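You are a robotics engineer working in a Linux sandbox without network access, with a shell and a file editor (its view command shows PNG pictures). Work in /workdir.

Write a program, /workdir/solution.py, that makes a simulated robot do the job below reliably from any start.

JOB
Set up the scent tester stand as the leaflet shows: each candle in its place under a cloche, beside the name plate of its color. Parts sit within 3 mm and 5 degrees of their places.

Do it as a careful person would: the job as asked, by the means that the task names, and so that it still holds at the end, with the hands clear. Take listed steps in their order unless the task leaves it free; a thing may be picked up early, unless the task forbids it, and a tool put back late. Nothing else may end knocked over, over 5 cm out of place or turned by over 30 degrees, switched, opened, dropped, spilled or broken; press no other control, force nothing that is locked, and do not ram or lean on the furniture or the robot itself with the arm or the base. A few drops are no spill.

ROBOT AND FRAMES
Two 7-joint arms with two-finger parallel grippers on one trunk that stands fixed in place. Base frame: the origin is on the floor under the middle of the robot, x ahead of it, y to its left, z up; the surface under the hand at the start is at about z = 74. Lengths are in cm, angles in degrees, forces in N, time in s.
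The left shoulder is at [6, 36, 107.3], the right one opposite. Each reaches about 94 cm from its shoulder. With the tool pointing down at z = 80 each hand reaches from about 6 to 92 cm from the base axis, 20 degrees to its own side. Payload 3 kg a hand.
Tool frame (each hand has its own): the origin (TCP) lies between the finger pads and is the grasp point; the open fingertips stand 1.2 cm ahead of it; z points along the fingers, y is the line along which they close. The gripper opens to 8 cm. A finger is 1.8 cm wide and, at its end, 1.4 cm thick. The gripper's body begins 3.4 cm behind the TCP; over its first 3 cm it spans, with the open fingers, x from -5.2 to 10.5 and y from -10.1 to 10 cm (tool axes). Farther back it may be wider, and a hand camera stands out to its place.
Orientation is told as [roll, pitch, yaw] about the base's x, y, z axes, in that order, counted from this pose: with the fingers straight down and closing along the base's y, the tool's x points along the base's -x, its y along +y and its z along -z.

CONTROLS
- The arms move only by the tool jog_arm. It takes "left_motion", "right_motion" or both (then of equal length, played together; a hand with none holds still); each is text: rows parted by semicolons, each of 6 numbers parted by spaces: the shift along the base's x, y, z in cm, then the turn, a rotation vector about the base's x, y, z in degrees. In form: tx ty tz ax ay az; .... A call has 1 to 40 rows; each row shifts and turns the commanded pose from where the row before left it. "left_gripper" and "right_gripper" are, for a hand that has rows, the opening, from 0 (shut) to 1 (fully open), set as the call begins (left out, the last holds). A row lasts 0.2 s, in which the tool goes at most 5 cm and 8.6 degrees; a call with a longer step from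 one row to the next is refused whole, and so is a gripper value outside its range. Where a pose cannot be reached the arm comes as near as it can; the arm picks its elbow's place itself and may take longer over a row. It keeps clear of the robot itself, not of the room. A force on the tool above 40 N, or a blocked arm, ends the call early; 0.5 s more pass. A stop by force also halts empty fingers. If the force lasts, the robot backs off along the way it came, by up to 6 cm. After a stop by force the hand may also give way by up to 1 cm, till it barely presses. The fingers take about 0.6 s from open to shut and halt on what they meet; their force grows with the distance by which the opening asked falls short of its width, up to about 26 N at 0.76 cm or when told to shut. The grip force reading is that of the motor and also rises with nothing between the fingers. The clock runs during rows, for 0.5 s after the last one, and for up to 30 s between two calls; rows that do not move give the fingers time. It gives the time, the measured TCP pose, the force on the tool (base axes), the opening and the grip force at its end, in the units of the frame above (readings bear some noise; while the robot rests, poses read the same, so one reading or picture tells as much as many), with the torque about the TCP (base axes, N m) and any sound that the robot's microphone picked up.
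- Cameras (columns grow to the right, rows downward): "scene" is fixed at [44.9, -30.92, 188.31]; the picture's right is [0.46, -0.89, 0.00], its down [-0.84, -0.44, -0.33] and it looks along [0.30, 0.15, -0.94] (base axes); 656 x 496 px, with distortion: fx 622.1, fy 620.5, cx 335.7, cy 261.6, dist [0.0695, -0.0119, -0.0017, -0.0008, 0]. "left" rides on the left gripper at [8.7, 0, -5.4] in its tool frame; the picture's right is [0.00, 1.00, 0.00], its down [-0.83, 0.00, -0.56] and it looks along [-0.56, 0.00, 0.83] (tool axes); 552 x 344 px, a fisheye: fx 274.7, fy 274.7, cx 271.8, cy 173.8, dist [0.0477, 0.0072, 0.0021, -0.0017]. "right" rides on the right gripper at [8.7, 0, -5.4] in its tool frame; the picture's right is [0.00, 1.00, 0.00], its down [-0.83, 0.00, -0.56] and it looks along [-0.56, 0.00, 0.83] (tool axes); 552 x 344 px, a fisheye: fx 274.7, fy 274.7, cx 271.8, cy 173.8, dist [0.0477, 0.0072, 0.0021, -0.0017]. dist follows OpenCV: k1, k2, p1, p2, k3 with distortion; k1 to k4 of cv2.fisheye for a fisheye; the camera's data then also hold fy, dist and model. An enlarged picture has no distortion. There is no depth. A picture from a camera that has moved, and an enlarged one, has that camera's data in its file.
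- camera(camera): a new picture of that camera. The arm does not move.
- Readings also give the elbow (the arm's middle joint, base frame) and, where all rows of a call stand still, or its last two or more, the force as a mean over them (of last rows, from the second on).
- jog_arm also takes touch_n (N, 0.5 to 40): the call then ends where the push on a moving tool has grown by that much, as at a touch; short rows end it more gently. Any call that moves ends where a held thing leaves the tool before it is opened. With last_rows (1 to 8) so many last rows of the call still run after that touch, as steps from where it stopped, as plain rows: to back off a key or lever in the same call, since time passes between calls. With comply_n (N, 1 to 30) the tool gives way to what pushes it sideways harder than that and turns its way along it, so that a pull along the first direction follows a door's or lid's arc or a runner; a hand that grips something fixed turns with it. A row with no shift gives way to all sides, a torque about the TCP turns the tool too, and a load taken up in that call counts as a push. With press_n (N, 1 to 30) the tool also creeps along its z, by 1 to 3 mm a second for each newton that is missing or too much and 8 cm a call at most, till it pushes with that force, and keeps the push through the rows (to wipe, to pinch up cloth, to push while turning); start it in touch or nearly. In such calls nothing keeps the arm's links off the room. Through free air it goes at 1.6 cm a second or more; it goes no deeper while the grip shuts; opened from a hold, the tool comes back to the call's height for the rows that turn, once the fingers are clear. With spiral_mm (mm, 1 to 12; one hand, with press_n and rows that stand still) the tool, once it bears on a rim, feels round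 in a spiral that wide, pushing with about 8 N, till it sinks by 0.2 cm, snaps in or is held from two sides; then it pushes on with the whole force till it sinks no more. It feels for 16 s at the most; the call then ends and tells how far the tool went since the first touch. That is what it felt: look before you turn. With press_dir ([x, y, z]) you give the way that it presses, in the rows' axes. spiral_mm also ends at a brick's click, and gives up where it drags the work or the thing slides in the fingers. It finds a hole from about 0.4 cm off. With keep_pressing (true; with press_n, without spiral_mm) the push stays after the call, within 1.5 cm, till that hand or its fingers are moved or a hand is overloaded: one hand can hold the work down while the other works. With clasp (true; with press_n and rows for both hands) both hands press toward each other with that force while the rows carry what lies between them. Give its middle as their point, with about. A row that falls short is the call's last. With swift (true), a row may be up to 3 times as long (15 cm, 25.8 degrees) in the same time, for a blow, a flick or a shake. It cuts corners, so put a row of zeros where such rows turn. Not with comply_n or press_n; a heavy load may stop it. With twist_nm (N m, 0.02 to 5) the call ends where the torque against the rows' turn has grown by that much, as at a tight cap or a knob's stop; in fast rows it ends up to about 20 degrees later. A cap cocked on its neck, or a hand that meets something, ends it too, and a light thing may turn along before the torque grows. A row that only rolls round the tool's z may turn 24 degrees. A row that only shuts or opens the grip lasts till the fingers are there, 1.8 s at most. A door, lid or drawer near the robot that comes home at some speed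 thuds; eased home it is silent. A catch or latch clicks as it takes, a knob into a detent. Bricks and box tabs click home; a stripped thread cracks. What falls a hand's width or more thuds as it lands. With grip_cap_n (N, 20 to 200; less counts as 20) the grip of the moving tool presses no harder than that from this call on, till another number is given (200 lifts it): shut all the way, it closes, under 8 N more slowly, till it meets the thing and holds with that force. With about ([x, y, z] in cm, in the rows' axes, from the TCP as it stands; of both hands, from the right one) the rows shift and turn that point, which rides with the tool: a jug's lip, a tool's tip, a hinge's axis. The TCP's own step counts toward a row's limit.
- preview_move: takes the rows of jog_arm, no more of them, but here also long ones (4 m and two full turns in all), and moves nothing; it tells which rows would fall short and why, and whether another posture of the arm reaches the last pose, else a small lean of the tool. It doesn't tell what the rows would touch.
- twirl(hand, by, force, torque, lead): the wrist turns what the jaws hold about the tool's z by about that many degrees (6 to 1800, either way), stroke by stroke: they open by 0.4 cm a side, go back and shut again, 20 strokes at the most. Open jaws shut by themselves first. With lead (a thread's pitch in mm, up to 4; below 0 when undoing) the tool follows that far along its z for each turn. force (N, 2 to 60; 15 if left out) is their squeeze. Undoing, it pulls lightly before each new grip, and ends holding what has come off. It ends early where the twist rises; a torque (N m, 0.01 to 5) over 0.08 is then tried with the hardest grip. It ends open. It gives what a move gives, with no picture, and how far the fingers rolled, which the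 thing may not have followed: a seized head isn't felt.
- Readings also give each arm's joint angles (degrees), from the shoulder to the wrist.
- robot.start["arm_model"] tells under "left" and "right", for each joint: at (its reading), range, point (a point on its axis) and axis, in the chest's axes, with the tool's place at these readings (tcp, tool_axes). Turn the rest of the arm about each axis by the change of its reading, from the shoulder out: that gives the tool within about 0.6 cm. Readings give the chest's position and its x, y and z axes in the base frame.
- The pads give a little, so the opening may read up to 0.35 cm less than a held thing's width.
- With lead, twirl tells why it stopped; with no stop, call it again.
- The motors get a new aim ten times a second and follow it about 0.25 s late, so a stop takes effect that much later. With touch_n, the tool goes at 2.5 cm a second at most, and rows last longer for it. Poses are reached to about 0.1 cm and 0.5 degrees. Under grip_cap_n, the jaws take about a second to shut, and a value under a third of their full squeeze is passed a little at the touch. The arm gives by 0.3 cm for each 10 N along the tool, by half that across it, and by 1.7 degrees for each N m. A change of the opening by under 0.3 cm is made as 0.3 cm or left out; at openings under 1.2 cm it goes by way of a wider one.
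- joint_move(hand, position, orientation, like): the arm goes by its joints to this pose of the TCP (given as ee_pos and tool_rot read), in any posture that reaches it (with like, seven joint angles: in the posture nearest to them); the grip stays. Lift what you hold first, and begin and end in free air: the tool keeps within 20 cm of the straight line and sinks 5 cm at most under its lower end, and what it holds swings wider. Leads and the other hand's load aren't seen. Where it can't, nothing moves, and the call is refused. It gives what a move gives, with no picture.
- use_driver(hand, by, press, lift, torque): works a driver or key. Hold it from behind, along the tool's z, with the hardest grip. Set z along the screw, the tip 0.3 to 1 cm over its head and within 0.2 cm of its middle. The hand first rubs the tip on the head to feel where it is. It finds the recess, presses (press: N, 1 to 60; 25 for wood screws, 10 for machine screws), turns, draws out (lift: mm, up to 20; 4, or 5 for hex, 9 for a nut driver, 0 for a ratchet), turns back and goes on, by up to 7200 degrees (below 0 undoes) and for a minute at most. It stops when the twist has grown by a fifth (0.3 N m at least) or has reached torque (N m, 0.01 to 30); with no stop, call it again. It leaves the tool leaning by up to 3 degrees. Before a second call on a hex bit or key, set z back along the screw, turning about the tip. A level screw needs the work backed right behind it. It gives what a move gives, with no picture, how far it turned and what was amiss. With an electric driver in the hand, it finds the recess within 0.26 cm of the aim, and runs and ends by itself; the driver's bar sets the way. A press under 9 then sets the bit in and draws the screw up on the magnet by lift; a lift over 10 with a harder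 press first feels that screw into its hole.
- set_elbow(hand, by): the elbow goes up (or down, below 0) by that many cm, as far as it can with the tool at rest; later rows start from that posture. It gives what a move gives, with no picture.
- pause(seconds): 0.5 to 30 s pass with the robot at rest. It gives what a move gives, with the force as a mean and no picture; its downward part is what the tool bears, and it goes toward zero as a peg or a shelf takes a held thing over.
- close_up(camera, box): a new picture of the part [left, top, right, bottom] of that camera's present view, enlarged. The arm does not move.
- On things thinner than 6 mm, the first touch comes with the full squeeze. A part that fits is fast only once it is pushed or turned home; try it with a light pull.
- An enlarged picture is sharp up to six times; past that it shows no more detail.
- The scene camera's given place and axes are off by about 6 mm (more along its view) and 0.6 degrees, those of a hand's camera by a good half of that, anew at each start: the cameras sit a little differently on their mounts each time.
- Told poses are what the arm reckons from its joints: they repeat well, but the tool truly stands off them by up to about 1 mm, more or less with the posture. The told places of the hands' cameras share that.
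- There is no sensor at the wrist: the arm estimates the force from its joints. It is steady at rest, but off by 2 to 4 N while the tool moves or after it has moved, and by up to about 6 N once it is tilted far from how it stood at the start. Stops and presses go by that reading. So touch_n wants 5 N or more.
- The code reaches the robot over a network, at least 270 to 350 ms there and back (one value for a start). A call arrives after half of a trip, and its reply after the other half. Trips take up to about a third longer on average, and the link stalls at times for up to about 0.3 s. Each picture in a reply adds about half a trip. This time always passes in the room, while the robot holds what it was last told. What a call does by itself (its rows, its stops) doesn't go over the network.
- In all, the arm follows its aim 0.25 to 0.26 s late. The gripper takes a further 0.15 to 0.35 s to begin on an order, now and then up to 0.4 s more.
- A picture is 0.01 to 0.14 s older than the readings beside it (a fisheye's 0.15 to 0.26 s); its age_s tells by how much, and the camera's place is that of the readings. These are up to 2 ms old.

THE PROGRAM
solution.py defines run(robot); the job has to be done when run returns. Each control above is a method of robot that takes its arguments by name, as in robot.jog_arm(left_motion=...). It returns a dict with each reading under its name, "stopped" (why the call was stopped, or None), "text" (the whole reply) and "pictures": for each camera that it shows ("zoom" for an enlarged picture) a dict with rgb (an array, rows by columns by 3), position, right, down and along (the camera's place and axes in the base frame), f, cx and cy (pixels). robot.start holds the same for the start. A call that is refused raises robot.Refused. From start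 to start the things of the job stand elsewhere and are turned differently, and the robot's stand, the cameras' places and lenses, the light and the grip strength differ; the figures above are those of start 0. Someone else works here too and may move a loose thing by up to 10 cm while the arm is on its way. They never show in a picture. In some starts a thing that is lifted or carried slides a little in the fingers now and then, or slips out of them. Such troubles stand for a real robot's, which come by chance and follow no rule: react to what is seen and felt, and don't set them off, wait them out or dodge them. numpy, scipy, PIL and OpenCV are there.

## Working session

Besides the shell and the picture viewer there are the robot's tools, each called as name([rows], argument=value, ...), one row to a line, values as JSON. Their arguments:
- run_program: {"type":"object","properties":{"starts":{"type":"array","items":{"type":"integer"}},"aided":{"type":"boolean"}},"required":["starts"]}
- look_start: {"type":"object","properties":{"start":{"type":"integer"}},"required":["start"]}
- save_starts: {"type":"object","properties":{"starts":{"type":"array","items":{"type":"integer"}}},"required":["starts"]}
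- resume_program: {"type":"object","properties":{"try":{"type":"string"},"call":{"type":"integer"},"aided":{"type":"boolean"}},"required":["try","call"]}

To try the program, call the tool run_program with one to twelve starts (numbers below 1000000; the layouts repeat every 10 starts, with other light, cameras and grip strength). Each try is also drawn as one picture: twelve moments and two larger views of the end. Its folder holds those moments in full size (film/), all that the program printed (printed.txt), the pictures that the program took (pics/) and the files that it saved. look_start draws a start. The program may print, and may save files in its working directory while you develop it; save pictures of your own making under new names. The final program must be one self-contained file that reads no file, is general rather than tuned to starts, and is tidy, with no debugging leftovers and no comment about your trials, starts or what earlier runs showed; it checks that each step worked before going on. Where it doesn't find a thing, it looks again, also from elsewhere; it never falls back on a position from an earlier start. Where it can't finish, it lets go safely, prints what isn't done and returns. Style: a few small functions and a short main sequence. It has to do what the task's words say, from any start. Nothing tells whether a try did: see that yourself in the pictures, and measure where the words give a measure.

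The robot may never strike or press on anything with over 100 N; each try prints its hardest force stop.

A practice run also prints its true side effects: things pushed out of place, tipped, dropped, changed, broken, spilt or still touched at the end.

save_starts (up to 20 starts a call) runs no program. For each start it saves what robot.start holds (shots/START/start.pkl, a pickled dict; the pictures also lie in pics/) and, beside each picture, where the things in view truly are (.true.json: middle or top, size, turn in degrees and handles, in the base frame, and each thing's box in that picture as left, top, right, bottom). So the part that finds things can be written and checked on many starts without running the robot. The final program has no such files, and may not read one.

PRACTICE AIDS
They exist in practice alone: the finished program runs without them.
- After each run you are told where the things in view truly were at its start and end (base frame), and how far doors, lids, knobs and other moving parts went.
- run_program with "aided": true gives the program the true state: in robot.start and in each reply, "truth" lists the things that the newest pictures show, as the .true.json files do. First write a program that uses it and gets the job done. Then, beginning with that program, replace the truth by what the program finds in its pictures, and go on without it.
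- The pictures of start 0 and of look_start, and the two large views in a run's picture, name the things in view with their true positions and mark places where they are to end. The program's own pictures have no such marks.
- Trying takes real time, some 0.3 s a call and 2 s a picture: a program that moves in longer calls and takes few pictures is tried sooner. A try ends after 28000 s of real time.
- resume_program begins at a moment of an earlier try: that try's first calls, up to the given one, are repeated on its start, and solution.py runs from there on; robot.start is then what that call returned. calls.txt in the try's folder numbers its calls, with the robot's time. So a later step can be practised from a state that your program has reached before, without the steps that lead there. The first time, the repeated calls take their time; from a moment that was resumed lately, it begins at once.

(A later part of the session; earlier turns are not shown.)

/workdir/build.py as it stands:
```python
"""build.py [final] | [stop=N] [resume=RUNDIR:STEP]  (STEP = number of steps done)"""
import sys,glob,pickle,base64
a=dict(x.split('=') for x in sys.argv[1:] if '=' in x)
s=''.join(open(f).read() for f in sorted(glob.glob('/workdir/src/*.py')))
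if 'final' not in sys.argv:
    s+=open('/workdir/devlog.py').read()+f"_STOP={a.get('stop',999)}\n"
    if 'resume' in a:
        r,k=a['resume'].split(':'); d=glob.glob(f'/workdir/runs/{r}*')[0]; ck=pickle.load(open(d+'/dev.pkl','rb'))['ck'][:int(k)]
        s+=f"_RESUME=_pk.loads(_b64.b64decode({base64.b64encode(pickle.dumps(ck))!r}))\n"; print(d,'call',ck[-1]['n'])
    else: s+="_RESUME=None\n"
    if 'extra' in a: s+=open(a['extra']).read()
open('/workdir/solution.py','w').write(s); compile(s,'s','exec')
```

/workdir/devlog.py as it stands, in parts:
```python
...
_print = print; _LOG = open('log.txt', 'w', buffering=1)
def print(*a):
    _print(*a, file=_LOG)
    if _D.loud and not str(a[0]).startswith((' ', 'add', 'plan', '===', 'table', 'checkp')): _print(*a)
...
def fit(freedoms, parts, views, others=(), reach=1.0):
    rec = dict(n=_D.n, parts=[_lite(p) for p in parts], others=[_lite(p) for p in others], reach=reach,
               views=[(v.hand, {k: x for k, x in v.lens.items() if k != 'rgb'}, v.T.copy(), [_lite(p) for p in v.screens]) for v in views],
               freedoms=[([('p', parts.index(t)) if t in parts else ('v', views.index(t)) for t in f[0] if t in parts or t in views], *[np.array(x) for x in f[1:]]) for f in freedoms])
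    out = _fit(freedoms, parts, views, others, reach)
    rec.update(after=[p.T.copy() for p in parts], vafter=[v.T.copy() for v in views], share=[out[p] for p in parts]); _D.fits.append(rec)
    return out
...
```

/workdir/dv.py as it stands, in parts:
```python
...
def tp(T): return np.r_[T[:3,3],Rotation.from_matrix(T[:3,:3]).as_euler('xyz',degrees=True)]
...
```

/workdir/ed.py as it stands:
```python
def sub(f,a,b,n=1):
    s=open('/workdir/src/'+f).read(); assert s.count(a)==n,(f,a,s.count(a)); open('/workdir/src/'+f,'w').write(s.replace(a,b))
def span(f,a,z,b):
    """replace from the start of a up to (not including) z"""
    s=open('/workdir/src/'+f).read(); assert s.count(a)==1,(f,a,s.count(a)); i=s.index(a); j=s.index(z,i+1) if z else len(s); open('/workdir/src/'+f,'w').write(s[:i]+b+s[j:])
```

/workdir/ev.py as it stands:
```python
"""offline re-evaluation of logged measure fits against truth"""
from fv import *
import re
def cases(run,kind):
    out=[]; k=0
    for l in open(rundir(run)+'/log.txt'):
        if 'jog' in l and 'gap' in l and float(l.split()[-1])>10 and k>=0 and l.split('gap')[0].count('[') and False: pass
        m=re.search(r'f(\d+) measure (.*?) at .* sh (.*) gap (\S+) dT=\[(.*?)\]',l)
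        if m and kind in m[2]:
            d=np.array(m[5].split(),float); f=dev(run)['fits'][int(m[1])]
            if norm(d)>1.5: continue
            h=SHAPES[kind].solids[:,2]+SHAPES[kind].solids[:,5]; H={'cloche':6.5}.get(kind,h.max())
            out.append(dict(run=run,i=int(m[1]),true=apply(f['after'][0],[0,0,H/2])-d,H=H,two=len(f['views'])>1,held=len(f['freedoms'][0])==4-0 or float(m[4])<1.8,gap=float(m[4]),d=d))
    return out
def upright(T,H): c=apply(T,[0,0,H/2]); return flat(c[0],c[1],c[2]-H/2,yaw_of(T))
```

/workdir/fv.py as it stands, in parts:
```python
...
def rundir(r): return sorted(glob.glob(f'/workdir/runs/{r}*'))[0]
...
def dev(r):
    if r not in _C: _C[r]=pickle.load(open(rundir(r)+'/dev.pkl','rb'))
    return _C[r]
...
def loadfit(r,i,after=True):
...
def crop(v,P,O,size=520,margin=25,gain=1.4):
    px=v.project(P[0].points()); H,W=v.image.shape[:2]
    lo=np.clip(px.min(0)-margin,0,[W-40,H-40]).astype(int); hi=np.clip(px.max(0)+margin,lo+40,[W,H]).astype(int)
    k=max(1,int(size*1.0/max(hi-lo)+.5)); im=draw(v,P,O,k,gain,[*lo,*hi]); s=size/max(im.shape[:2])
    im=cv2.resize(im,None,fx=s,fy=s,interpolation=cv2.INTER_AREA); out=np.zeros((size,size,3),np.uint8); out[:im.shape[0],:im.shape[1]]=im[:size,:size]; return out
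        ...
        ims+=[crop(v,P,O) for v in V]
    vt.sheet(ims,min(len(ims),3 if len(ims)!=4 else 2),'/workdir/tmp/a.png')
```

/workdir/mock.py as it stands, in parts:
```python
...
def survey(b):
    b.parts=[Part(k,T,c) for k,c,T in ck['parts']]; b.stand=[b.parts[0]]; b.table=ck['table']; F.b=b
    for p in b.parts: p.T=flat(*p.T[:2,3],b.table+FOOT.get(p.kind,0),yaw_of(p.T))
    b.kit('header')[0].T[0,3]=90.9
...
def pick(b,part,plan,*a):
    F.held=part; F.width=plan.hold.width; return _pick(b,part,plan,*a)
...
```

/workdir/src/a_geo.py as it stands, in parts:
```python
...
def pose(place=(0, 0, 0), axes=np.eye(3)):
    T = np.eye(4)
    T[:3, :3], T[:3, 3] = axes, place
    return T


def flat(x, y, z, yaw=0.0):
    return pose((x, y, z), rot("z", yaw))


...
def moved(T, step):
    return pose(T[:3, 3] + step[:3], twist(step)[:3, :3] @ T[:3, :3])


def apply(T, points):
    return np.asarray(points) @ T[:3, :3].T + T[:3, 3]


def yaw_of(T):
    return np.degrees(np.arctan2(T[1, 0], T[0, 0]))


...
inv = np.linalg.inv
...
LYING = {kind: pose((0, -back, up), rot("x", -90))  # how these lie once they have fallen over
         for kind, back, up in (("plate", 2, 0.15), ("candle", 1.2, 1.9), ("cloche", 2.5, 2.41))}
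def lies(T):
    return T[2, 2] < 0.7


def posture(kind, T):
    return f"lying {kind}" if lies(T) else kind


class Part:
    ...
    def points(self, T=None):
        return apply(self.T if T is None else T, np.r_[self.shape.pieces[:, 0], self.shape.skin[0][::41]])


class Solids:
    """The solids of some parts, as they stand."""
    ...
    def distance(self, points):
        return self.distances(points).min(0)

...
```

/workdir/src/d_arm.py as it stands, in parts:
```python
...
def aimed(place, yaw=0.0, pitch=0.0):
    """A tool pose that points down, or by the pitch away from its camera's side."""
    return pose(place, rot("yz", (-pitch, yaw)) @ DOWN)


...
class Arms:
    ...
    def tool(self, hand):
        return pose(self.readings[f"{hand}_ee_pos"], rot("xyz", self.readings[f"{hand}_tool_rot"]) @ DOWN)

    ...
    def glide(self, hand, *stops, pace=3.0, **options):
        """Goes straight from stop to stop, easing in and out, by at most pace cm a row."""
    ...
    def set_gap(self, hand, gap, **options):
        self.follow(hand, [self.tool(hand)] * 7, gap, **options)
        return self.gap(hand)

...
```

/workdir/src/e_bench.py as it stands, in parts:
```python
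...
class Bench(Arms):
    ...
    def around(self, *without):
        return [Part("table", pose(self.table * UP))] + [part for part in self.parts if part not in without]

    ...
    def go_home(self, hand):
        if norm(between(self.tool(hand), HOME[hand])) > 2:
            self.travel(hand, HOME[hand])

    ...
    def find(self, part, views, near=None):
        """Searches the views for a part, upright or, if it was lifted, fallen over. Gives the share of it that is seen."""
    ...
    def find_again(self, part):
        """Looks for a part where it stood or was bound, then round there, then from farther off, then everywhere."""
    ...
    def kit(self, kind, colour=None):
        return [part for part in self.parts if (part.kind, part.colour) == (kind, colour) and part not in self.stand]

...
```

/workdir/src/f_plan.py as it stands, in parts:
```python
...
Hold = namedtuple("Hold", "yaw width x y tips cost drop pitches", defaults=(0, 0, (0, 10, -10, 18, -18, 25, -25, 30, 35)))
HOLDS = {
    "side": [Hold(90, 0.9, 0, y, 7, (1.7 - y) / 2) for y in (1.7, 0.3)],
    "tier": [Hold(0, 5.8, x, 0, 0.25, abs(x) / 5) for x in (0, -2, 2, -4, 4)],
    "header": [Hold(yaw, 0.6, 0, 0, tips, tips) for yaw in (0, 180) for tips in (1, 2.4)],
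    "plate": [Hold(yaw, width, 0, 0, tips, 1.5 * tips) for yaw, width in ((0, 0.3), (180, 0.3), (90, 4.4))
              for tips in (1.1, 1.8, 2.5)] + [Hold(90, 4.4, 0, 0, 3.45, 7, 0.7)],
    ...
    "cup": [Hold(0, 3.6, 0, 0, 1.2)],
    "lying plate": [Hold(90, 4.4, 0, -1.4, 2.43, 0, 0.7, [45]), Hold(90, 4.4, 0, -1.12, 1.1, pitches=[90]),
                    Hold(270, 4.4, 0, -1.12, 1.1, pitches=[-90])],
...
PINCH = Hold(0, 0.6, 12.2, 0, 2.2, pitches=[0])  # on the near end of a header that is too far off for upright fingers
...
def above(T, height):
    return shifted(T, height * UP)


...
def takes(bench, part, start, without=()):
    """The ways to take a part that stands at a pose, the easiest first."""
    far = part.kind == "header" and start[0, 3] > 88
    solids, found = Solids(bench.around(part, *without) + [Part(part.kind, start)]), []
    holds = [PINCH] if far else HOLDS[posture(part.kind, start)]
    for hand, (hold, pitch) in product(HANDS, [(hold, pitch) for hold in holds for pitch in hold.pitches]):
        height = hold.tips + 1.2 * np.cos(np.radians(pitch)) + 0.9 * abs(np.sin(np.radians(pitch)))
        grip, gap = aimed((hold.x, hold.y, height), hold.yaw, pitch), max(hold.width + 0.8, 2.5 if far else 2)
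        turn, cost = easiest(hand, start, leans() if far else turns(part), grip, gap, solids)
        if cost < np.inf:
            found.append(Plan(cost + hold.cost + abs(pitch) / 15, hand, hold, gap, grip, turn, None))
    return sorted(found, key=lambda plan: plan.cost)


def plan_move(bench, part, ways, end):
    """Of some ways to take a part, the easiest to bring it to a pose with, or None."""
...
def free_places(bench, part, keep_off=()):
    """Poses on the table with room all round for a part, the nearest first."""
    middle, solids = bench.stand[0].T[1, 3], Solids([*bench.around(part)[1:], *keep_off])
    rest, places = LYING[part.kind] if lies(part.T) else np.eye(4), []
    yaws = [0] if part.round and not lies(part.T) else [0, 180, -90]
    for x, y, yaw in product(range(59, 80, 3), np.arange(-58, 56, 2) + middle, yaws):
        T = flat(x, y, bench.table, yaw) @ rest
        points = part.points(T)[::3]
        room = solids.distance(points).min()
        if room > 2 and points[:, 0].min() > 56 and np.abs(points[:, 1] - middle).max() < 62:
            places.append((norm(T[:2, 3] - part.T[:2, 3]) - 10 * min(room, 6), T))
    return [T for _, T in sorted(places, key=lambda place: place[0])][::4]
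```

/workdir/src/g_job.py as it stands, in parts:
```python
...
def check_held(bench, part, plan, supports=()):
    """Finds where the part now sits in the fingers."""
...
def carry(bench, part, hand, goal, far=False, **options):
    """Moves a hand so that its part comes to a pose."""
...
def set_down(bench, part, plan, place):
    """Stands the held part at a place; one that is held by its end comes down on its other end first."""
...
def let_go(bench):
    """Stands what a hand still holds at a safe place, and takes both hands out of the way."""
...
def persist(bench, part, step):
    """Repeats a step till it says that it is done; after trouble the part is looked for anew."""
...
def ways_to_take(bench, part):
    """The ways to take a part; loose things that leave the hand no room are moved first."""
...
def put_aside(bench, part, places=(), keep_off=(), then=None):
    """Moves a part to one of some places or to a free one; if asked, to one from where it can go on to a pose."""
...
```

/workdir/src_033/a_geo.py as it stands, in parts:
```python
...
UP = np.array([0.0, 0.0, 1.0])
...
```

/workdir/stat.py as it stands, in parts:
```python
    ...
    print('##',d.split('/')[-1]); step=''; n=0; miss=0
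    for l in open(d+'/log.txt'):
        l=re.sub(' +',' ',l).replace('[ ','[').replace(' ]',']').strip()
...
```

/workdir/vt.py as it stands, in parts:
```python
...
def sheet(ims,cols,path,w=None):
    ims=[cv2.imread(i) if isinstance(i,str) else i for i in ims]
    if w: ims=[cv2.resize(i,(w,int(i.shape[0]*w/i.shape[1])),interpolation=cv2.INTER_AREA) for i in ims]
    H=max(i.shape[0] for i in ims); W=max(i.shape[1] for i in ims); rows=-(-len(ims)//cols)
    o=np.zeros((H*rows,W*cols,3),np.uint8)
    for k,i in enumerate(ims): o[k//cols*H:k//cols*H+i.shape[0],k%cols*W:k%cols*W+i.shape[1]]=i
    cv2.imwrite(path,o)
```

```bash
cd /workdir; cat > t8.py <<'E'
from ev import *
kind=sys.argv[1]; R=[]
for run in sys.argv[2:]:
    for c in cases(run,kind):
        fr,P,V,O,reach=loadfit(run,c['i'],after=False)
        if P[0].kind!=kind: continue
        f=dev(run)['fits'][c['i']]
        sh=fit(fr,P,V,O,reach)
        d=apply(P[0].T,[0,0,c['H']/2])-c['true']
        tl=lambda T:np.degrees(np.arccos(min(T[2,2],1)))
        R.append([c['two'],*np.abs(c['d']),*np.abs(d),tl(f['after'][0]),tl(P[0].T),f['share'][0],sh[P[0]]])
R=np.array(R)
for two in (0,1):
    r=R[R[:,0]==two]; print(two,len(r),'mean',r.mean(0)[1:].round(2),'\n     max',r.max(0)[1:].round(2), 'minshare',r.min(0)[-2:].round(2))
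E
python t8.py plate 033_start210 033_start211 033_start212 033_start213 & python t8.py header 033_start217 033_start219 033_start210 033_start211; wait
```

```text
0 12 mean [0.15 0.07 0.08 0.12 0.06 0.09 0.55 0.57 0.74 0.78] 
     max [0.41 0.32 0.29 0.37 0.24 0.32 1.89 2.26 0.83 0.86] minshare [0.63 0.71]
1 57 mean [0.09 0.06 0.08 0.08 0.06 0.07 1.05 0.84 0.74 0.79] 
     max [0.25 0.21 0.46 0.22 0.22 0.19 6.54 6.02 0.83 0.88] minshare [0.6  0.71]
0 20 mean [0.08 0.14 0.19 0.07 0.14 0.19 5.36 5.33 0.68 0.67] 
     max [ 0.29  0.41  0.56  0.29  0.41  0.56 24.26 24.26  0.77  0.79] minshare [0.5 0.5]
1 73 mean [0.07 0.22 0.06 0.07 0.21 0.06 0.86 0.85 0.75 0.75] 
     max [0.14 0.36 0.3  0.14 0.35 0.29 7.07 7.02 0.85 0.84] minshare [0.63 0.66]
```

```bash
cd /workdir; cat > t9.py <<'E'
import time
rng=np.random.default_rng(1); S0=list(b.stand); names=[p.name for p in S0]
def trial(i,centres,n=8):
    part=S0[i]; seat=part.T.copy(); later=S0[i+1:]; b.stand[:]=S0[:i]; keep=list(b.parts); b.parts[:]=[p for p in keep if p not in later]; res=''
    t0=time.process_time()
    while len(res.split())<n:
        c=centres(); T=flat(c[0],c[1],c[2],rng.uniform(0,360))@LYING[part.kind]
        if Solids(b.around(part)).distance(part.points(T)).min()<-0.05: continue
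        part.T=T; ways=takes(b,part,T); pl=_pm(b,part,ways,seat)
        if pl: res+=f' direct{pl.cost:.0f}'; continue
        if not ways: res+=f' NOTAKE{np.round(c[:2])}{yaw_of(T):.0f}'.replace('. ',',').replace('[ ','[').replace(', ',',').replace(', ',','); continue
        for k,place in enumerate(free_places(b,part)[:40]):
            if _pm(b,part,ways,place) and _pm(b,part,takes(b,part,place),seat): res+=f' via{k}'; break
        else: res+=' NONE'
    _print(part.name,res,f'{time.process_time()-t0:.0f}s'); part.T=seat; b.parts[:]=keep
_pm=plan_move
rack=[p for p in b.parts if p.kind=='plate rack'][0].T; y0=base.T[1,3]
anywhere=lambda:(rng.uniform(58,88),y0+rng.uniform(-50,50),b.table)
byrack=lambda:(rack[0,3]+rng.uniform(-8,8),rack[1,3]+rng.uniform(-10,10),b.table)
onrack=lambda:(rack[0,3]+rng.uniform(-3,3),rack[1,3]+rng.uniform(-5,5),b.table+1.2)
for i in (6,7,8,9): trial(i,byrack,6)
trial(9,onrack); up=S0[4].T; trial(9,lambda:(up[0,3]+rng.uniform(-1,1),y0+rng.uniform(3,9),up[2,3]+1.2))
for i in (10,13): trial(i,anywhere,5)
for i in (14,15,16,17): trial(i,anywhere,5)
E
OMP_NUM_THREADS=1 timeout 570 python mock.py 2 "exec(open('/workdir/t9.py').read())" 2>&1 | tail -14 &
cat > t10.py <<'E'
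from fv import *
import re
run='033_start211'
L=[l for l in open(rundir(run)+'/log.txt')]
i=[k for k,f in enumerate(dev(run)['fits']) if f['n']>285 and len(f['views'])>3][0]
fr,P,V,O,_=loadfit(run,i,after=False)
class B(Bench):
    def __init__(s): s.table=dev(run)['ck'][0]['table']; s.parts=[p for p in O if p.kind!='table']+P; s.stand=[p for p in O if p.kind=='base']
b=B(); p=P[0]; p.route=[p.T]; t=time.time()
_r=b.refit
def r(*a):
    s=_r(*a); print(tp(p.T),round(s,2)); return s
b.refit=r
print(b.find(p,V,p.T[:3,3]*[1,1,0]+b.table*UP),tp(p.T),time.time()-t)
vt.sheet([crop(v,P,O,380) for v in V],4,'/workdir/tmp/a.png')
E
OMP_NUM_THREADS=1 python t10.py 2>&1 | tail -22; wait
```

```text
[ 68.238  -0.569  84.492 -84.384  -1.233  -0.578] 0.39
[ 70.112   1.517  84.693 -95.01   -0.924  88.134] 0.54
[ 68.345   3.758  84.546 -96.473   3.422 178.443] 0.38
[ 66.135   1.568  84.501 -84.752   1.151 -91.731] 0.67
[ 66.627   5.269  74.488   0.263  -0.007 -93.218] 0.26
[ 68.411   3.897  74.08  -89.431  -0.529  -5.663] 0.27
[ 70.252   5.826  74.035 -89.767   0.11   87.618] 0.25
[ 68.52    7.955  74.072 -89.794   0.915 176.943] 0.29
[ 66.301   5.844  74.055 -89.478   0.056 -91.55 ] 0.29
[ 65.249   0.323  79.584 -92.292  -2.512  -1.307] 0.27
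[ 67.075   3.627  79.681 -90.975   2.621  89.059] 0.2
[  65.187    5.569   79.769  -94.195    1.505 -178.106] 0.25
[ 62.89    3.696  79.709 -88.863  -1.027 -90.424] 0.24
0.6735085146078633 [ 66.135   1.568  84.501 -84.752   1.151 -91.731] 8.338336706161499
The stand is set up.
green plate  NOTAKE[89,10.]152 NOTAKE[74,19.]-166 NOTAKE[89,18.]-165 NOTAKE[75,15.]165 via0 NOTAKE[74,17.]-29 0s
purple plate  NOTAKE[74,9.]152 NOTAKE[90,9.]92 NOTAKE[75,9.]-85 NOTAKE[76,8.]102 NOTAKE[89,19.]-75 NOTAKE[89,12.]106 0s
pink plate  NOTAKE[77,24.]-87 NOTAKE[82,23.]103 NOTAKE[90,9.]-54 via0 NOTAKE[74,8.]-117 NOTAKE[89,20.]-118 0s
yellow plate  NOTAKE[87,23.]8 NOTAKE[89,19.]122 NOTAKE[89,16.]42 NOTAKE[89,13.]-59 NOTAKE[75,12.]-158 NOTAKE[89,17.]-149 0s
yellow plate  NOTAKE[79,9.]76 direct5 NOTAKE[81,10.]-130 direct6 via0 via0 NOTAKE[83,10.]-70 NOTAKE[84,11.]-134 0s
yellow plate  NOTAKE[70,-5.]178 NOTAKE[71,-3.]-165 direct6 direct6 NOTAKE[70,-3.]135 NOTAKE[71,-3.]13 NOTAKE[71,-6.]-62 NOTAKE[71,-1.]-121 0s
green candle  via0 NOTAKE[86,22.]-7 NONE NOTAKE[82,-13.]98 direct6 6s
yellow candle  via8 direct6 direct6 via24 direct6 5s
cloche  via0 via0 via0 via0 via0 3s
cloche  NOTAKE[81,-28.]130 direct5 direct11 via2 via0 2s
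cloche  via0 NOTAKE[85,-17.]95 via0 via0 direct6 2s
cloche  direct6 direct5 NOTAKE[80,-23.]31 NOTAKE[69,-27.]-102 NOTAKE[68,10.]-166 1s
```

```bash
cd /workdir; python - <<'E'
from ed import *
f='f_plan.py'
span(f,'    "lying plate": [Hold','PINCH = ','''    # Fallen parts have their top toward +y. The first, slanting hold can stand them up; the others only move them.
    "lying plate": [Hold(90, 4.4, 0, 1.9, 0.08, 0, 0.7, [-45])] + [
        Hold(yaw, 4.4 if yaw % 180 else 4, x, y, 0.08, abs(x + y)) for yaw in (0, 90, 180, 270)
        for x, y in ((0, 0), *([(0, -1), (0, 1)] if yaw % 180 else [(-1, 0), (1, 0)]))],
    "lying candle": [Hold(90, 3.8, 0, 1, 0.4, pitches=[-45, -50])] + [Hold(yaw, 3.8, 0, 0, 0.6) for yaw in (90, 270)],
    "lying cloche": [Hold(90, 1.54, 0, 3.9, 0.92, pitches=[-45, -55])] + [Hold(yaw, 4.82, 0, -0.9, 1) for yaw in (90, 270)],
}
''')
sub(f,'''    holds = [PINCH] if far else HOLDS[posture(part.kind, start)]
''','''    holds, rest = [PINCH] if far else HOLDS[posture(part.kind, start)], resting(part.kind, start)
''')
sub(f,'''        grip, gap = aimed((hold.x, hold.y, height), hold.yaw, pitch), max(hold.width + 0.8, 2.5 if far else 2)
''','''        grip = inv(rest) @ aimed((hold.x, hold.y, height), hold.yaw, pitch)
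        gap = max(hold.width + 0.8, 2.5 if far else 2)
''')
sub(f,'rest, places = LYING[part.kind] if lies(part.T) else np.eye(4), []','rest, places = resting(part.kind, part.T), []')
sub('a_geo.py','''def posture(''','''def resting(kind, T):
    return LYING[kind] if lies(T) else np.eye(4)


def posture(''')
E
OMP_NUM_THREADS=1 timeout 570 python mock.py 2 "exec(open('/workdir/t9.py').read())" 2>&1 | tail -12
```

```text
green plate  NOTAKE[89,10.]152 via3 via32 via8 via0 via0 13s
purple plate  NONE NOTAKE[90,9.]92 NOTAKE[75,9.]-85 NOTAKE[76,8.]102 NONE NOTAKE[89,12.]106 40s
pink plate  via0 via0 NOTAKE[90,9.]-54 via0 NOTAKE[74,8.]-117 via0 5s
yellow plate  via0 via0 NOTAKE[89,16.]42 NOTAKE[89,13.]-59 via0 NOTAKE[89,17.]-149 3s
yellow plate  via15 direct5 via3 direct6 via0 via0 via0 via2 14s
yellow plate  via1 via1 direct6 direct6 NOTAKE[70,-3.]135 via1 NOTAKE[71,-6.]-62 NONE 6s
green candle  via0 NOTAKE[86,22.]-7 NONE NOTAKE[82,-13.]98 direct6 23s
yellow candle  via6 direct6 direct6 via24 direct6 19s
cloche  via0 via0 direct4 direct4 via0 5s
cloche  NOTAKE[81,-28.]130 direct6 via0 via2 via0 6s
cloche  via0 NOTAKE[85,-17.]95 via0 via0 direct6 5s
cloche  direct6 direct6 via7 NOTAKE[69,-27.]-102 via0 7s
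```

View /workdir/tmp/a.png

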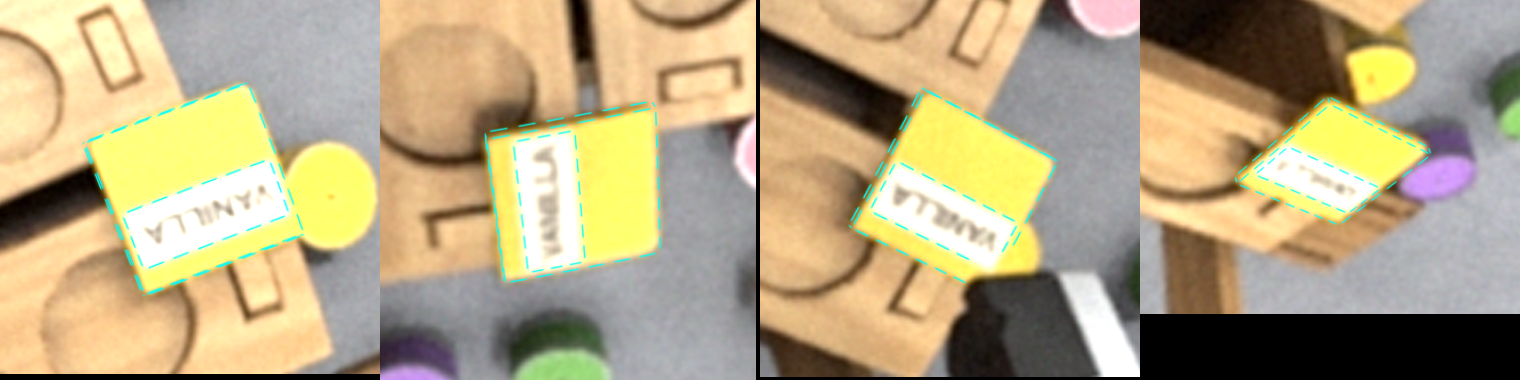

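```bash
cd /workdir; python - <<'E'
s=open('t9.py').read()
s=s[:s.index('for i in (6,7,8,9)')].replace("[:40]","")
s+='''
for i in (6,7,8,9,10,11,12,13,14,15,16,17):
    part=S0[i]; seat=part.T.copy(); later=S0[i+1:]; keep=list(b.parts); b.parts[:]=[p for p in keep if p not in later]; out=''
    for y in (30,-30):
      for yaw in (0,180,-90):
        part.T=flat(65,y0+y,b.table,yaw)@LYING[part.kind]; pl=_pm(b,part,takes(b,part,part.T),seat); out+=f' {y}/{yaw}:'+(f'{pl.hand[0]}{pl.cost:.1f}' if pl else '-')
    _print(part.name,out); part.T=seat; b.parts[:]=keep
'''
open('t11.py','w').write(s)
E
OMP_NUM_THREADS=1 timeout 570 python mock.py 2 "exec(open('/workdir/t11.py').read())" 2>&1 | tail -12 &
OMP_NUM_THREADS=1 timeout 570 python mock.py 8 "exec(open('/workdir/t11.py').read())" 2>&1 | tail -12 > tmp/o8; wait; cat tmp/o8
```

```text
green plate  30/0:l4.7 30/180:l5.3 30/-90:- -30/0:- -30/180:- -30/-90:-
purple plate  30/0:- 30/180:- 30/-90:- -30/0:- -30/180:- -30/-90:-
pink plate  30/0:l4.7 30/180:l5.2 30/-90:- -30/0:- -30/180:- -30/-90:-
yellow plate  30/0:l5.5 30/180:l6.0 30/-90:- -30/0:- -30/180:- -30/-90:-
green candle  30/0:l6.0 30/180:l5.9 30/-90:l5.7 -30/0:- -30/180:- -30/-90:-
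purple candle  30/0:- 30/180:r5.7 30/-90:- -30/0:r5.5 -30/180:r6.3 -30/-90:-
pink candle  30/0:- 30/180:- 30/-90:- -30/0:- -30/180:- -30/-90:-
yellow candle  30/0:- 30/180:r6.0 30/-90:- -30/0:r5.9 -30/180:r6.6 -30/-90:-
cloche  30/0:l4.1 30/180:l4.2 30/-90:- -30/0:r6.5 -30/180:r7.4 -30/-90:-
cloche  30/0:l5.7 30/180:r5.2 30/-90:- -30/0:r5.3 -30/180:r5.4 -30/-90:-
cloche  30/0:l5.6 30/180:l6.3 30/-90:- -30/0:r6.4 -30/180:r7.3 -30/-90:-
cloche  30/0:l5.7 30/180:l6.3 30/-90:- -30/0:r6.4 -30/180:r7.2 -30/-90:-
green plate  30/0:l4.8 30/180:l5.3 30/-90:- -30/0:- -30/180:- -30/-90:-
purple plate  30/0:l5.5 30/180:l6.0 30/-90:- -30/0:- -30/180:- -30/-90:-
pink plate  30/0:l4.8 30/180:l5.2 30/-90:- -30/0:- -30/180:- -30/-90:-
yellow plate  30/0:l5.5 30/180:l6.0 30/-90:- -30/0:- -30/180:- -30/-90:-
green candle  30/0:- 30/180:- 30/-90:- -30/0:- -30/180:- -30/-90:-
purple candle  30/0:- 30/180:r5.6 30/-90:- -30/0:r5.5 -30/180:r6.2 -30/-90:r5.9
pink candle  30/0:- 30/180:- 30/-90:- -30/0:- -30/180:- -30/-90:-
yellow candle  30/0:- 30/180:r6.0 30/-90:- -30/0:r5.9 -30/180:r6.6 -30/-90:r6.2
cloche  30/0:l5.6 30/180:l6.2 30/-90:- -30/0:r6.5 -30/180:r7.1 -30/-90:-
cloche  30/0:l5.7 30/180:r5.2 30/-90:- -30/0:r5.3 -30/180:r5.4 -30/-90:-
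cloche  30/0:l5.6 30/180:l6.2 30/-90:- -30/0:r7.3 -30/180:r8.0 -30/-90:-
cloche  30/0:l5.7 30/180:l6.3 30/-90:- -30/0:r6.4 -30/180:r7.1 -30/-90:-
```

```bash
cd /workdir; sed -i 's/Hold(90, 4.4, 0, 1.9, 0.08, 0, 0.7, \[-45\])/Hold(90, 4.4, 0, 1.95, 0.08, 0, 0.7, [-45, -49])/' src/f_plan.py
cat > x1.py <<'E'

def _drop(b, part, tilt, shift):
    plan = takes(b, part, part.T)[0]
    pick(b, part, plan._replace(end=np.eye(4)), part.T)
    T = b.tool(plan.hand); ax = T[:3, 1]
    b.glide(plan.hand, moved(T, np.r_[shift, 0, -2.5, ax * tilt]), pace=1)
    b.set_gap(plan.hand, 6); b.load = None
    b.glide(plan.hand, above(b.tool(plan.hand), 10))
    b.robot.pause(seconds=3)
def assemble(b):
    b.survey(); base = b.stand[0]
    b.go_home('right'); b.go_home('left')
    try:
        b.readings = b.robot.joint_move(hand='right', position=[56, -66, 108], orientation=[0, 0, 0], like=[160, -40, -140, 125, -20, 70, 15])
        print('flipped', b.readings['right_joint angles'], b.readings['right_elbow'])
    except b.robot.Refused as e: print('refused', e)
    cl = sorted(b.kit('cloche'), key=lambda p: -Solids(b.around(p)[1:]).distance(p.points()).min() - .2 * p.T[0, 3])[0]
    for part, tilt, shift in ((cl, 40, 0), (b.kit('plate', 'yellow')[0], 10, -5)):
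        _drop(b, part, tilt, shift)
        b.lost.append(part)
        seat = base.T @ pose((8 if part.round else -6, -6, 1.6 if part.round else 5))
        def step():
            plan = plan_move(b, part, ways_to_take(b, part), seat)
            if plan is None: return put_aside(b, part, then=seat)
            pick(b, part, plan, seat)
            if part.round:
                set_down(b, part, plan, seat @ plan.end); b.find_again(part)
            else:
                carry(b, part, plan.hand, above(seat, 10), far=True); check_held(b, part, plan); b.load = None
            return True
        try: persist(b, part, step)
        except Stuck as e: print('Stuck', e); let_go(b); b.lost = []
    raise SystemExit
E
python build.py extra=x1.py && echo ok
```

```text
ok
```

run_program(starts=[100,101,103,107], aided=true)

```text
start 100: the program ran to its end; ended at 1094 s after 288 calls; force stops 0; side effects: bar card is still touched; picture: runs/034_start100/film.png
truly, at the start (base frame, cm): walnut stand base middle [71.8, -13.9, 74.8], turned -93.0 degrees; stepped side middle [75.4, -49.3, 83.5], turned -90.0 degrees; stepped side middle [75.4, -55.7, 83.5], turned -90.0 degrees; tester tier middle [78.2, 20.3, 74.6], turned -4.0 degrees; tester tier middle [82.9, 33.9, 74.6], turned 175.0 degrees; header board middle [90.9, -14.0, 76.9], turned -90.0 degrees; purple tester candle middle [75.0, 9.0, 75.2], turned -95.0 degrees; glass cloche middle [62.0, -33.4, 77.2], turned -96.0 degrees; purple name plate middle [79.3, 5.5, 76.6], turned -90.0 degrees; green tester candle middle [61.3, 12.2, 75.2], turned -40.0 degrees; glass cloche middle [58.4, -42.0, 77.2], turned -83.0 degrees; green name plate middle [84.5, 5.5, 76.6], turned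 -90.0 degrees; yellow tester candle middle [66.7, 4.9, 75.2], turned 14.0 degrees; glass cloche middle [80.8, -37.5, 77.2], turned -81.0 degrees; yellow name plate middle [79.3, 12.1, 76.6], turned -90.0 degrees; pink tester candle middle [60.7, 4.5, 75.2], turned 89.0 degrees
truly, at the end (base frame, cm): walnut stand base middle [71.8, -13.9, 74.8], turned -93.0 degrees; stepped side middle [75.4, -49.3, 83.5], turned -90.0 degrees; stepped side middle [75.4, -55.7, 83.5], turned -90.0 degrees; tester tier middle [78.2, 20.3, 74.6], turned -4.0 degrees; tester tier middle [82.9, 33.9, 74.6], turned 175.0 degrees; header board middle [90.9, -14.0, 76.9], turned -90.0 degrees; purple tester candle middle [75.0, 9.0, 75.2], turned -95.0 degrees; glass cloche middle [62.0, -33.4, 77.2], turned -96.0 degrees; purple name plate middle [79.3, 5.5, 76.6], turned -90.0 degrees; green tester candle middle [61.3, 12.2, 75.2], turned -40.0 degrees; glass cloche middle [58.4, -42.0, 77.2], turned -83.0 degrees; green name plate middle [84.5, 5.5, 76.6], turned -90.0 degrees; yellow tester candle middle [66.7, 4.9, 75.2], turned 14.0 degrees; glass cloche middle [76.2, -41.0, 76.0], turned 171.0 degrees; yellow name plate middle [66.2, -7.4, 90.8], turned 87.0 degrees; pink tester candle middle [60.7, 4.5, 75.2], turned 89.0 degrees
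flipped [101.8, -8.4, -130.6, 110.1, -7.0, 64.4, -26.2] [14.18, -44.4, 137.79]
Trying again: there is no way to move the cloche.
Trying again: there is no way to move the cloche.
Trying again: there is no way to move the cloche.
Trying again: there is no way to move the cloche.
Stuck the cloche is not to be seen

start 101: the program ran to its end; ended at 2720 s after 768 calls; force stops 0; side effects: none; picture: runs/034_start101/film.png
truly, at the start (base frame, cm): walnut stand base middle [75.7, -10.0, 74.8], turned -89.0 degrees; stepped side middle [75.4, -44.3, 83.5], turned -90.0 degrees; stepped side middle [75.4, -50.7, 83.5], turned -90.0 degrees; tester tier middle [72.4, 25.2, 74.6], turned 2.0 degrees; tester tier middle [81.9, 43.3, 74.6], turned 32.0 degrees; header board middle [90.9, -9.0, 76.9], turned -90.0 degrees; purple tester candle middle [74.9, 17.1, 75.2], turned -79.0 degrees; glass cloche middle [59.2, -27.6, 77.2], turned 176.0 degrees; purple name plate middle [79.3, 10.5, 76.6], turned -90.0 degrees; green tester candle middle [69.0, 17.4, 75.2], turned -178.0 degrees; glass cloche middle [62.8, -35.5, 77.2], turned -49.0 degrees; green name plate middle [84.5, 10.5, 76.6], turned -90.0 degrees; yellow tester candle middle [71.1, 8.6, 75.2], turned -44.0 degrees; glass cloche middle [85.9, -30.6, 77.2], turned -108.0 degrees; yellow name plate middle [79.3, 17.1, 76.6], turned -90.0 degrees; pink tester candle middle [60.1, 7.6, 75.2], turned 98.0 degrees
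truly, at the end (base frame, cm): walnut stand base middle [75.7, -10.0, 74.8], turned -89.0 degrees; stepped side middle [75.4, -44.3, 83.5], turned -90.0 degrees; stepped side middle [75.4, -50.7, 83.5], turned -90.0 degrees; tester tier middle [72.4, 25.2, 74.6], turned 2.0 degrees; tester tier middle [81.9, 43.3, 74.6], turned 32.0 degrees; header board middle [90.9, -9.0, 76.9], turned -90.0 degrees; purple tester candle middle [74.9, 17.1, 75.2], turned -79.0 degrees; glass cloche middle [59.2, -27.6, 77.2], turned 176.0 degrees; purple name plate middle [79.3, 10.5, 76.6], turned -90.0 degrees; green tester candle middle [69.0, 17.4, 75.2], turned -178.0 degrees; glass cloche middle [62.8, -35.5, 77.2], turned -49.0 degrees; green name plate middle [84.5, 10.5, 76.6], turned -90.0 degrees; yellow tester candle middle [71.1, 8.6, 75.2], turned -44.0 degrees; glass cloche middle [71.5, -62.0, 76.0], turned 170.0 degrees; yellow name plate middle [72.4, 17.7, 76.5], turned -91.0 degrees; pink tester candle middle [60.1, 7.6, 75.2], turned 98.0 degrees
flipped [100.2, -8.6, -128.9, 110.2, -7.4, 64.2, -25.8] [14.1, -44.52, 137.79]
Trying again: the fingers missed the cloche.
Trying again: the cloche is not where it was.
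Trying again: the fingers missed the cloche.
Trying again: there is no way to move the cloche.
Trying again: the cloche is not where it was.
Trying again: the fingers missed the cloche.
Trying again: there is no way to move the cloche.
Trying again: the fingers met something at the cloche.
Trying again: there is no way to move the cloche.
Trying again: the cloche is not where it was.
Stuck the cloche is not to be seen
Trying again: the fingers missed the yellow plate.
Trying again: the fingers missed the yellow plate.
Trying again: the fingers missed the yellow plate.
Trying again: the yellow plate is not where it was.
Trying again: the yellow plate is not where it was.
Trying again: the yellow plate is not where it was.
Trying again: the yellow plate is not where it was.
Stuck the yellow plate could not be moved

start 103: the program ran to its end; ended at 2009 s after 586 calls; force stops 0; side effects: none; picture: runs/034_start103/film.png
truly, at the start (base frame, cm): walnut stand base middle [72.8, -15.4, 74.8], turned -90.0 degrees; stepped side middle [75.4, -49.3, 83.5], turned -90.0 degrees; stepped side middle [75.4, -55.7, 83.5], turned -90.0 degrees; tester tier middle [77.4, 21.7, 74.6], turned 1.0 degrees; tester tier middle [78.0, 37.5, 74.6], turned 9.0 degrees; header board middle [90.9, -14.0, 76.9], turned -90.0 degrees; purple tester candle middle [74.3, 11.9, 75.2], turned -135.0 degrees; glass cloche middle [66.1, -34.2, 77.2], turned 90.0 degrees; purple name plate middle [79.3, 5.5, 76.6], turned -90.0 degrees; green tester candle middle [60.8, 9.1, 75.2], turned -2.0 degrees; glass cloche middle [61.5, -44.9, 77.2], turned 96.0 degrees; green name plate middle [84.5, 5.5, 76.6], turned -90.0 degrees; yellow tester candle middle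 [71.2, 2.6, 75.2], turned -112.0 degrees; glass cloche middle [83.1, -35.6, 77.2], turned -99.0 degrees; yellow name plate middle [79.3, 12.1, 76.6], turned -90.0 degrees; pink tester candle middle [60.4, 2.3, 75.2], turned 175.0 degrees
truly, at the end (base frame, cm): walnut stand base middle [72.8, -15.4, 74.8], turned -90.0 degrees; stepped side middle [75.4, -49.3, 83.5], turned -90.0 degrees; stepped side middle [75.4, -55.7, 83.5], turned -90.0 degrees; tester tier middle [77.4, 21.7, 74.6], turned 1.0 degrees; tester tier middle [78.0, 37.5, 74.6], turned 9.0 degrees; header board middle [90.9, -14.0, 76.9], turned -90.0 degrees; purple tester candle middle [73.9, 11.8, 75.2], turned -137.0 degrees; glass cloche middle [66.1, -34.2, 77.2], turned 90.0 degrees; purple name plate middle [79.3, 5.5, 76.6], turned -90.0 degrees; green tester candle middle [60.8, 9.1, 75.2], turned -2.0 degrees; glass cloche middle [61.5, -44.9, 77.2], turned 96.0 degrees; green name plate middle [84.5, 5.5, 76.6], turned -90.0 degrees; yellow tester candle middle [71.2, 2.6, 75.2], turned -112.0 degrees; glass cloche middle [62.0, -72.3, 76.1], turned -159.0 degrees; yellow name plate middle [76.4, 12.3, 75.7], turned -80.0 degrees; pink tester candle middle [60.4, 2.3, 75.2], turned 175.0 degrees
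flipped [101.7, -8.5, -130.4, 110.0, -7.4, 64.6, -25.7] [14.21, -44.5, 137.8]
Trying again: the fingers met something at the cloche.
Trying again: the fingers met something at the cloche.
Trying again: the fingers missed the cloche.
Trying again: the cloche is not where it was.
Trying again: the fingers missed the cloche.
Stuck the cloche could not be moved
Trying again: the fingers missed the yellow plate.
Trying again: the fingers missed the yellow plate.
Trying again: the fingers missed the yellow plate.
Trying again: the fingers missed the yellow plate.
Trying again: the fingers missed the yellow plate.
Trying again: the fingers missed the yellow plate.
Trying again: the fingers missed the yellow plate.
Stuck the yellow plate could not be moved

start 107: the program ran to its end; ended at 918 s after 244 calls; force stops 0; side effects: bar card is still touched; picture: runs/034_start107/film.png
truly, at the start (base frame, cm): walnut stand base middle [74.7, -19.0, 74.8], turned -90.0 degrees; stepped side middle [75.4, -54.3, 83.5], turned -90.0 degrees; stepped side middle [75.4, -60.7, 83.5], turned -90.0 degrees; tester tier middle [74.4, 15.2, 74.6], turned 0.0 degrees; tester tier middle [74.6, 32.4, 74.6], turned -146.0 degrees; header board middle [90.9, -19.0, 76.9], turned -90.0 degrees; purple tester candle middle [64.8, 8.3, 75.2], turned -91.0 degrees; glass cloche middle [60.0, -38.5, 77.2], turned 99.0 degrees; purple name plate middle [79.3, 0.5, 76.6], turned -90.0 degrees; green tester candle middle [59.3, 6.4, 75.2], turned 176.0 degrees; glass cloche middle [59.9, -48.6, 77.2], turned -177.0 degrees; green name plate middle [84.5, 0.5, 76.6], turned -90.0 degrees; yellow tester candle middle [74.5, 3.7, 75.2], turned -107.0 degrees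; glass cloche middle [81.7, -38.1, 77.2], turned -95.0 degrees; yellow name plate middle [79.3, 7.1, 76.6], turned -90.0 degrees; pink tester candle middle [62.2, -0.6, 75.2], turned -39.0 degrees
truly, at the end (base frame, cm): walnut stand base middle [74.7, -19.0, 74.8], turned -90.0 degrees; stepped side middle [75.4, -54.3, 83.5], turned -90.0 degrees; stepped side middle [75.4, -60.7, 83.5], turned -90.0 degrees; tester tier middle [74.4, 15.2, 74.6], turned 0.0 degrees; tester tier middle [74.6, 32.4, 74.6], turned -146.0 degrees; header board middle [90.9, -19.0, 76.9], turned -90.0 degrees; purple tester candle middle [64.8, 8.3, 75.2], turned -91.0 degrees; glass cloche middle [60.0, -38.5, 77.2], turned 99.0 degrees; purple name plate middle [79.3, 0.5, 76.6], turned -90.0 degrees; green tester candle middle [59.3, 6.4, 75.2], turned 176.0 degrees; glass cloche middle [59.9, -48.6, 77.2], turned -177.0 degrees; green name plate middle [84.5, 0.5, 76.6], turned -90.0 degrees; yellow tester candle middle [74.5, 3.7, 75.2], turned -107.0 degrees; glass cloche middle [68.3, -28.0, 78.8], turned -4.0 degrees; yellow name plate middle [68.7, -13.0, 90.6], turned -90.0 degrees; pink tester candle middle [62.2, -0.6, 75.2], turned -39.0 degrees
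flipped [102.0, -8.7, -130.6, 109.8, -7.3, 64.9, -25.6] [14.2, -44.61, 137.69]
Trying again: the fingers missed the cloche.
Trying again: the fingers met something at the cloche.
```

```bash
cd /workdir; c(){ sed 's/  */ /g;s/\[ /[/g;s/ \]/]/g' runs/$1/log.txt; }; c 034_start107 | grep -v "^add\| q [lr] \| err \|refit" | cut -c1-230 | head -40; c 034_start107 | grep " q r " | cut -c1-100 | sed -n '8,16p'
```

```text
=== step 0 survey call 0 t=0 cpu=0
table 73.89 [array([0.28, -0.11, -0.22, -0.12, 0.11, 0.24]), array([0.13, 0.16, 0.54, 0.22, -0.2 , 0.3])]
flipped [102.0, -8.7, -130.6, 109.8, -7.3, 64.9, -25.6] [14.2, -44.61, 137.69]
 #39 UNWIND right [102.0, -8.7, -130.6, 109.8, -7.3, 64.9, -25.6] -> [-31.8, 5.5, 0.9, 110.3, -0.3, 63.9, -30.9]
 #43 jog r [81.62, -38.14, 79.88] F [0.5, 0.1, 0.5] gap 2.35 0.1
 #44 jog r [81.61, -38.13, 79.89] F [0.3, -0.1, 0.9] gap 1.46 19.5
 #46 f42 measure cloche at [81.61 -38.1 79.91 0.97 -0.13 -1.01] moved [0.03 0.11 0.09 1.07 -0.05 -0.01] sh 0.79 gap 1.46 dT=[-0.1 0.04 -0.14] dyaw=0.0 tilt=0
 #87 FOUND cloche [75.35 -38.16 76.51 -86.77 -0.1 95.99] [0.06, 0.07, 0.06, 0.08, 0.38, 0.36, 0.21, 0.22, 0.18, 0.29, 0.28, 0.38, 0.41, 0.34, 0.24, 0.38, 0.17, 0.44, 0.27, 0.77, 0.48] dT=[-2.78 -0.3 0.7] dyaw=0.0 tilt=118
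=== step 1 put_aside cloche call 87 t=293 cpu=218
plan cloche ->[74. -68.56 76.3] right cost 1.58 (270.0, 4.82, 0.0, -0.9, 1.0, 0.0, 0.0) tool0 [73.75 -38.33 76.39 0.1 3.23 6.] tool1 [74. -70.16 76.09 0. 0. 90.] 0.0s
plan cloche ->[65. -68.56 76.3] right cost 1.59 (270.0, 4.82, 0.0, -0.9, 1.0, 0.0, 0.0) tool0 [73.75 -38.33 76.39 0.1 3.23 6.] tool1 [65. -70.16 76.09 0. 0. 90.] 0.0s
plan cloche ->[68.7 -27.06 75.49] right cost 6.35 (90.0, 1.54, 0.0, 3.9, 0.92, 0.0, 0.0) tool0 [68.99 -38.83 76.87 16.24 40.65 -167.46] tool1 [68.71 -27.08 81.88 0.05 -44.94 -44.99] 0.4s
 #91 jog r [73.81, -38.14, 76.21] F [-1.5, 2.2, 3.0] gap 5.66 0.1
 #92 jog r [73.81, -38.14, 76.21] F [-2.4, 1.2, 2.3] gap 4.9 17.0
 #94 f69 measure cloche at [75.5 -38.02 82.57 -85.75 -0.25 92.13] moved [-0.02 0.05 0.32 -0.17 0.45 -0.54] sh 0.46 gap 4.9 dT=[-2.64 0.06 0.81] dyaw=0.0 tilt=118
 #97 f70 measure cloche at [64.84 -68.46 81.46 -90.16 0.19 -178.97] moved [-0.1 0.08 0.22 0.21 -0.08 0.88] sh 0.61 gap 4.9 dT=[-0.2 -2.71 0.86] dyaw=0.0 tilt=114
 #99 jog r [65.14, -70.23, 76.23] F [-1.2, -0.3, 0.0] gap 4.9 17.1
 #99 STOP stopped in row 14 (right hand): the force on the tool changed by as much as was asked; the [65.14, -70.23, 76.23] [-1.2, -0.3, 0.0]
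plan cloche ->[68.7 -27.06 75.49] right cost 6.35 (90.0, 1.54, 0.0, 3.9, 0.92, 0.0, 0.0) tool0 [65. -74.96 76.3 16.63 43.88 -83.76] tool1 [68.71 -27.08 81.88 0.05 -44.94 -44.99] 0.4s
 #106 jog r [64.81, -74.68, 76.08] F [-0.6, -0.1, 6.0] gap 2.35 0.1
 #107 jog r [64.77, -74.65, 75.84] F [0.7, -0.3, 1.2] gap 0.0 13.9
Trying again: the fingers missed the cloche.
 #134 UNWIND right [-26.7, 5.5, 50.9, 115.9, -5.2, 60.8, 26.5] -> [-38.8, 5.7, 8.2, 110.1, -0.9, 64.2, -30.1]
 #142 FOUND cloche [65.72 -70.17 73.89 0.03 0.01 -89.95] [0.35, 0.35, 0.28, 0.36, 0.36, 0.26, 0.39, 0.31, 0.19, 0.3, 0.3, 0.3, 0.42, 0.27, 0.34, 0.31, 0.35, 0.37, 0.33, 0.16, 0.28, 0.3, 0.29, 0.3, 0.3, 0.33, 0.3, 0.39, 0.17, 0.15,
plan cloche ->[68.7 -27.06 75.49] right cost 2.93 (0.0, 1.54, 0.0, 0.0, 4.9, 0.0, 0.0) tool0 [65.72 -70.17 79.99 0.02 -0.02 -29.95] tool1 [68.7 -27.07 81.58 0.07 -0.01 15.03] 1.9s
 #146 jog r [65.18, -69.87, 80.76] F [-0.3, -0.7, -0.2] gap 2.3 0.3
 #146 STOP stopped in row 14 (right hand): the force on the tool changed by as much as was asked; the [65.18, -69.87, 80.76] [-0.3, -0.7, -0.2]
Trying again: the fingers met something at the cloche.
 #177 FOUND cloche [65.39 -72.46 76.26 -89.77 0.24 1.83] [0.37, 0.37, 0.2, 0.39, 0.39, 0.29, 0.36, 0.38, 0.29, 0.34, 0.36, 0.31, 0.35, 0.36, 0.4, 0.3, 0.35, 0.34, 0.28, 0.34, 0.36, 0.17, 0.19, 0.42, 0.25] dT=[0.08 -0.21 0.27] dyaw
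=== step 2 put_aside cloche call 177 t=648 cpu=397
plan cloche ->[65. -72.56 76.3] right cost 1.43 (90.0, 4.82, 0.0, -0.9, 1.0, 0.0, 0.0) tool0 [65.34 -70.86 76.05 0.24 -0.23 91.83] tool1 [65. -74.16 76.09 0. 0. -90.] 0.1s
plan cloche ->[68.7 -27.06 75.49] right cost 6.38 (270.0, 4.82, 0.0, -0.9, 1.0, 0.0, 0.0) tool0 [65.34 -70.86 76.35 -0.26 -34.77 -88.09] tool1 [68.7 -27.16 77.08 -0.01 55.07 -89.98] 0.3s
 #181 jog r [65.42, -70.49, 76.27] F [-1.4, -1.1, -0.4] gap 5.6 0.0
 #181 STOP stopped in row 15 (right hand): the force on the tool changed by as much as was asked; the [65.42, -70.49, 76.27] [-1.4, -1.1, -0.4]
 #182 jog r [65.4, -70.5, 76.28] F [-1.8, -0.7, -0.3] gap 4.84 17.6
 #184 f134 measure cloche at [65.43 -71.9 82.9 -92.15 -0.01 6.31] moved [-0.1 0.15 0.41 -0.04 -0.11 -0.59] sh 0.72 gap 4.84 dT=[-0.12 0.13 0.78] dyaw=0.0 tilt=118
 #187 f135 measure cloche at [65.13 -72.52 81.51 -89.94 -0.34 179.95] moved [0.09 0.02 0.15 0.09 0.15 -0.16] sh 0.61 gap 4.84 dT=[0.23 -0.17 1.01] dyaw=0.0 tilt=116
 #189 jog r [64.86, -74.06, 76.26] F [-1.7, 0.4, 0.0] gap 4.84 17.5
 #189 STOP stopped in row 14 (right hand): the force on the tool changed by as much as was asked; the [64.86, -74.06, 76.26] [-1.7, 0.4, 0.0]
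plan cloche ->[68.7 -27.06 75.49] right cost 6.38 (270.0, 4.82, 0.0, -0.9, 1.0, 0.0, 0.0) tool0 [65. -74.16 76.39 0. -35. 90.] tool1 [68.7 -27.16 77.08 -0.01 55.07 -89.98] 0.3s
 #23 q r [9. 35. 9. 80. -15. 70. -58.] at [75. -20. 98. 0. 10. 80.]
 #25 q r [1. 8. 9. 128. 11. 28. -30.] at [64. -25. 98. -0. -18. 30.]
 #27 q r [-19. 6. -12. 110. 1. 64. -32.] at [56. -66. 108. 0. 0. 0.]
 #40 q r [-9. 48. 11. 68. -9. 64. 3.] at [82. -38. 92. 0. 0. -0.]
 #51 q r [-33. 6. 2. 110. -0. 64. -30.] at [56. -66. 108. 0. 0. 0.]
 #52 q r [-7. 58. 8. 39. -1. 97. 23.] at [80. -39. 98. -0. 15. -25.]
 #54 q r [0. 61. 7. 34. -16. 109. -22.] at [76. -36. 98. -0. 25. 25.]
 #56 q r [-11. 47. 19. 63. -24. 75. -71.] at [82. -39. 98. 0. 10. 80.]
 #58 q r [-30. 20. 23. 112. 7. 36. -45.] at [71. -44. 98. -0. -18. 30.]
```

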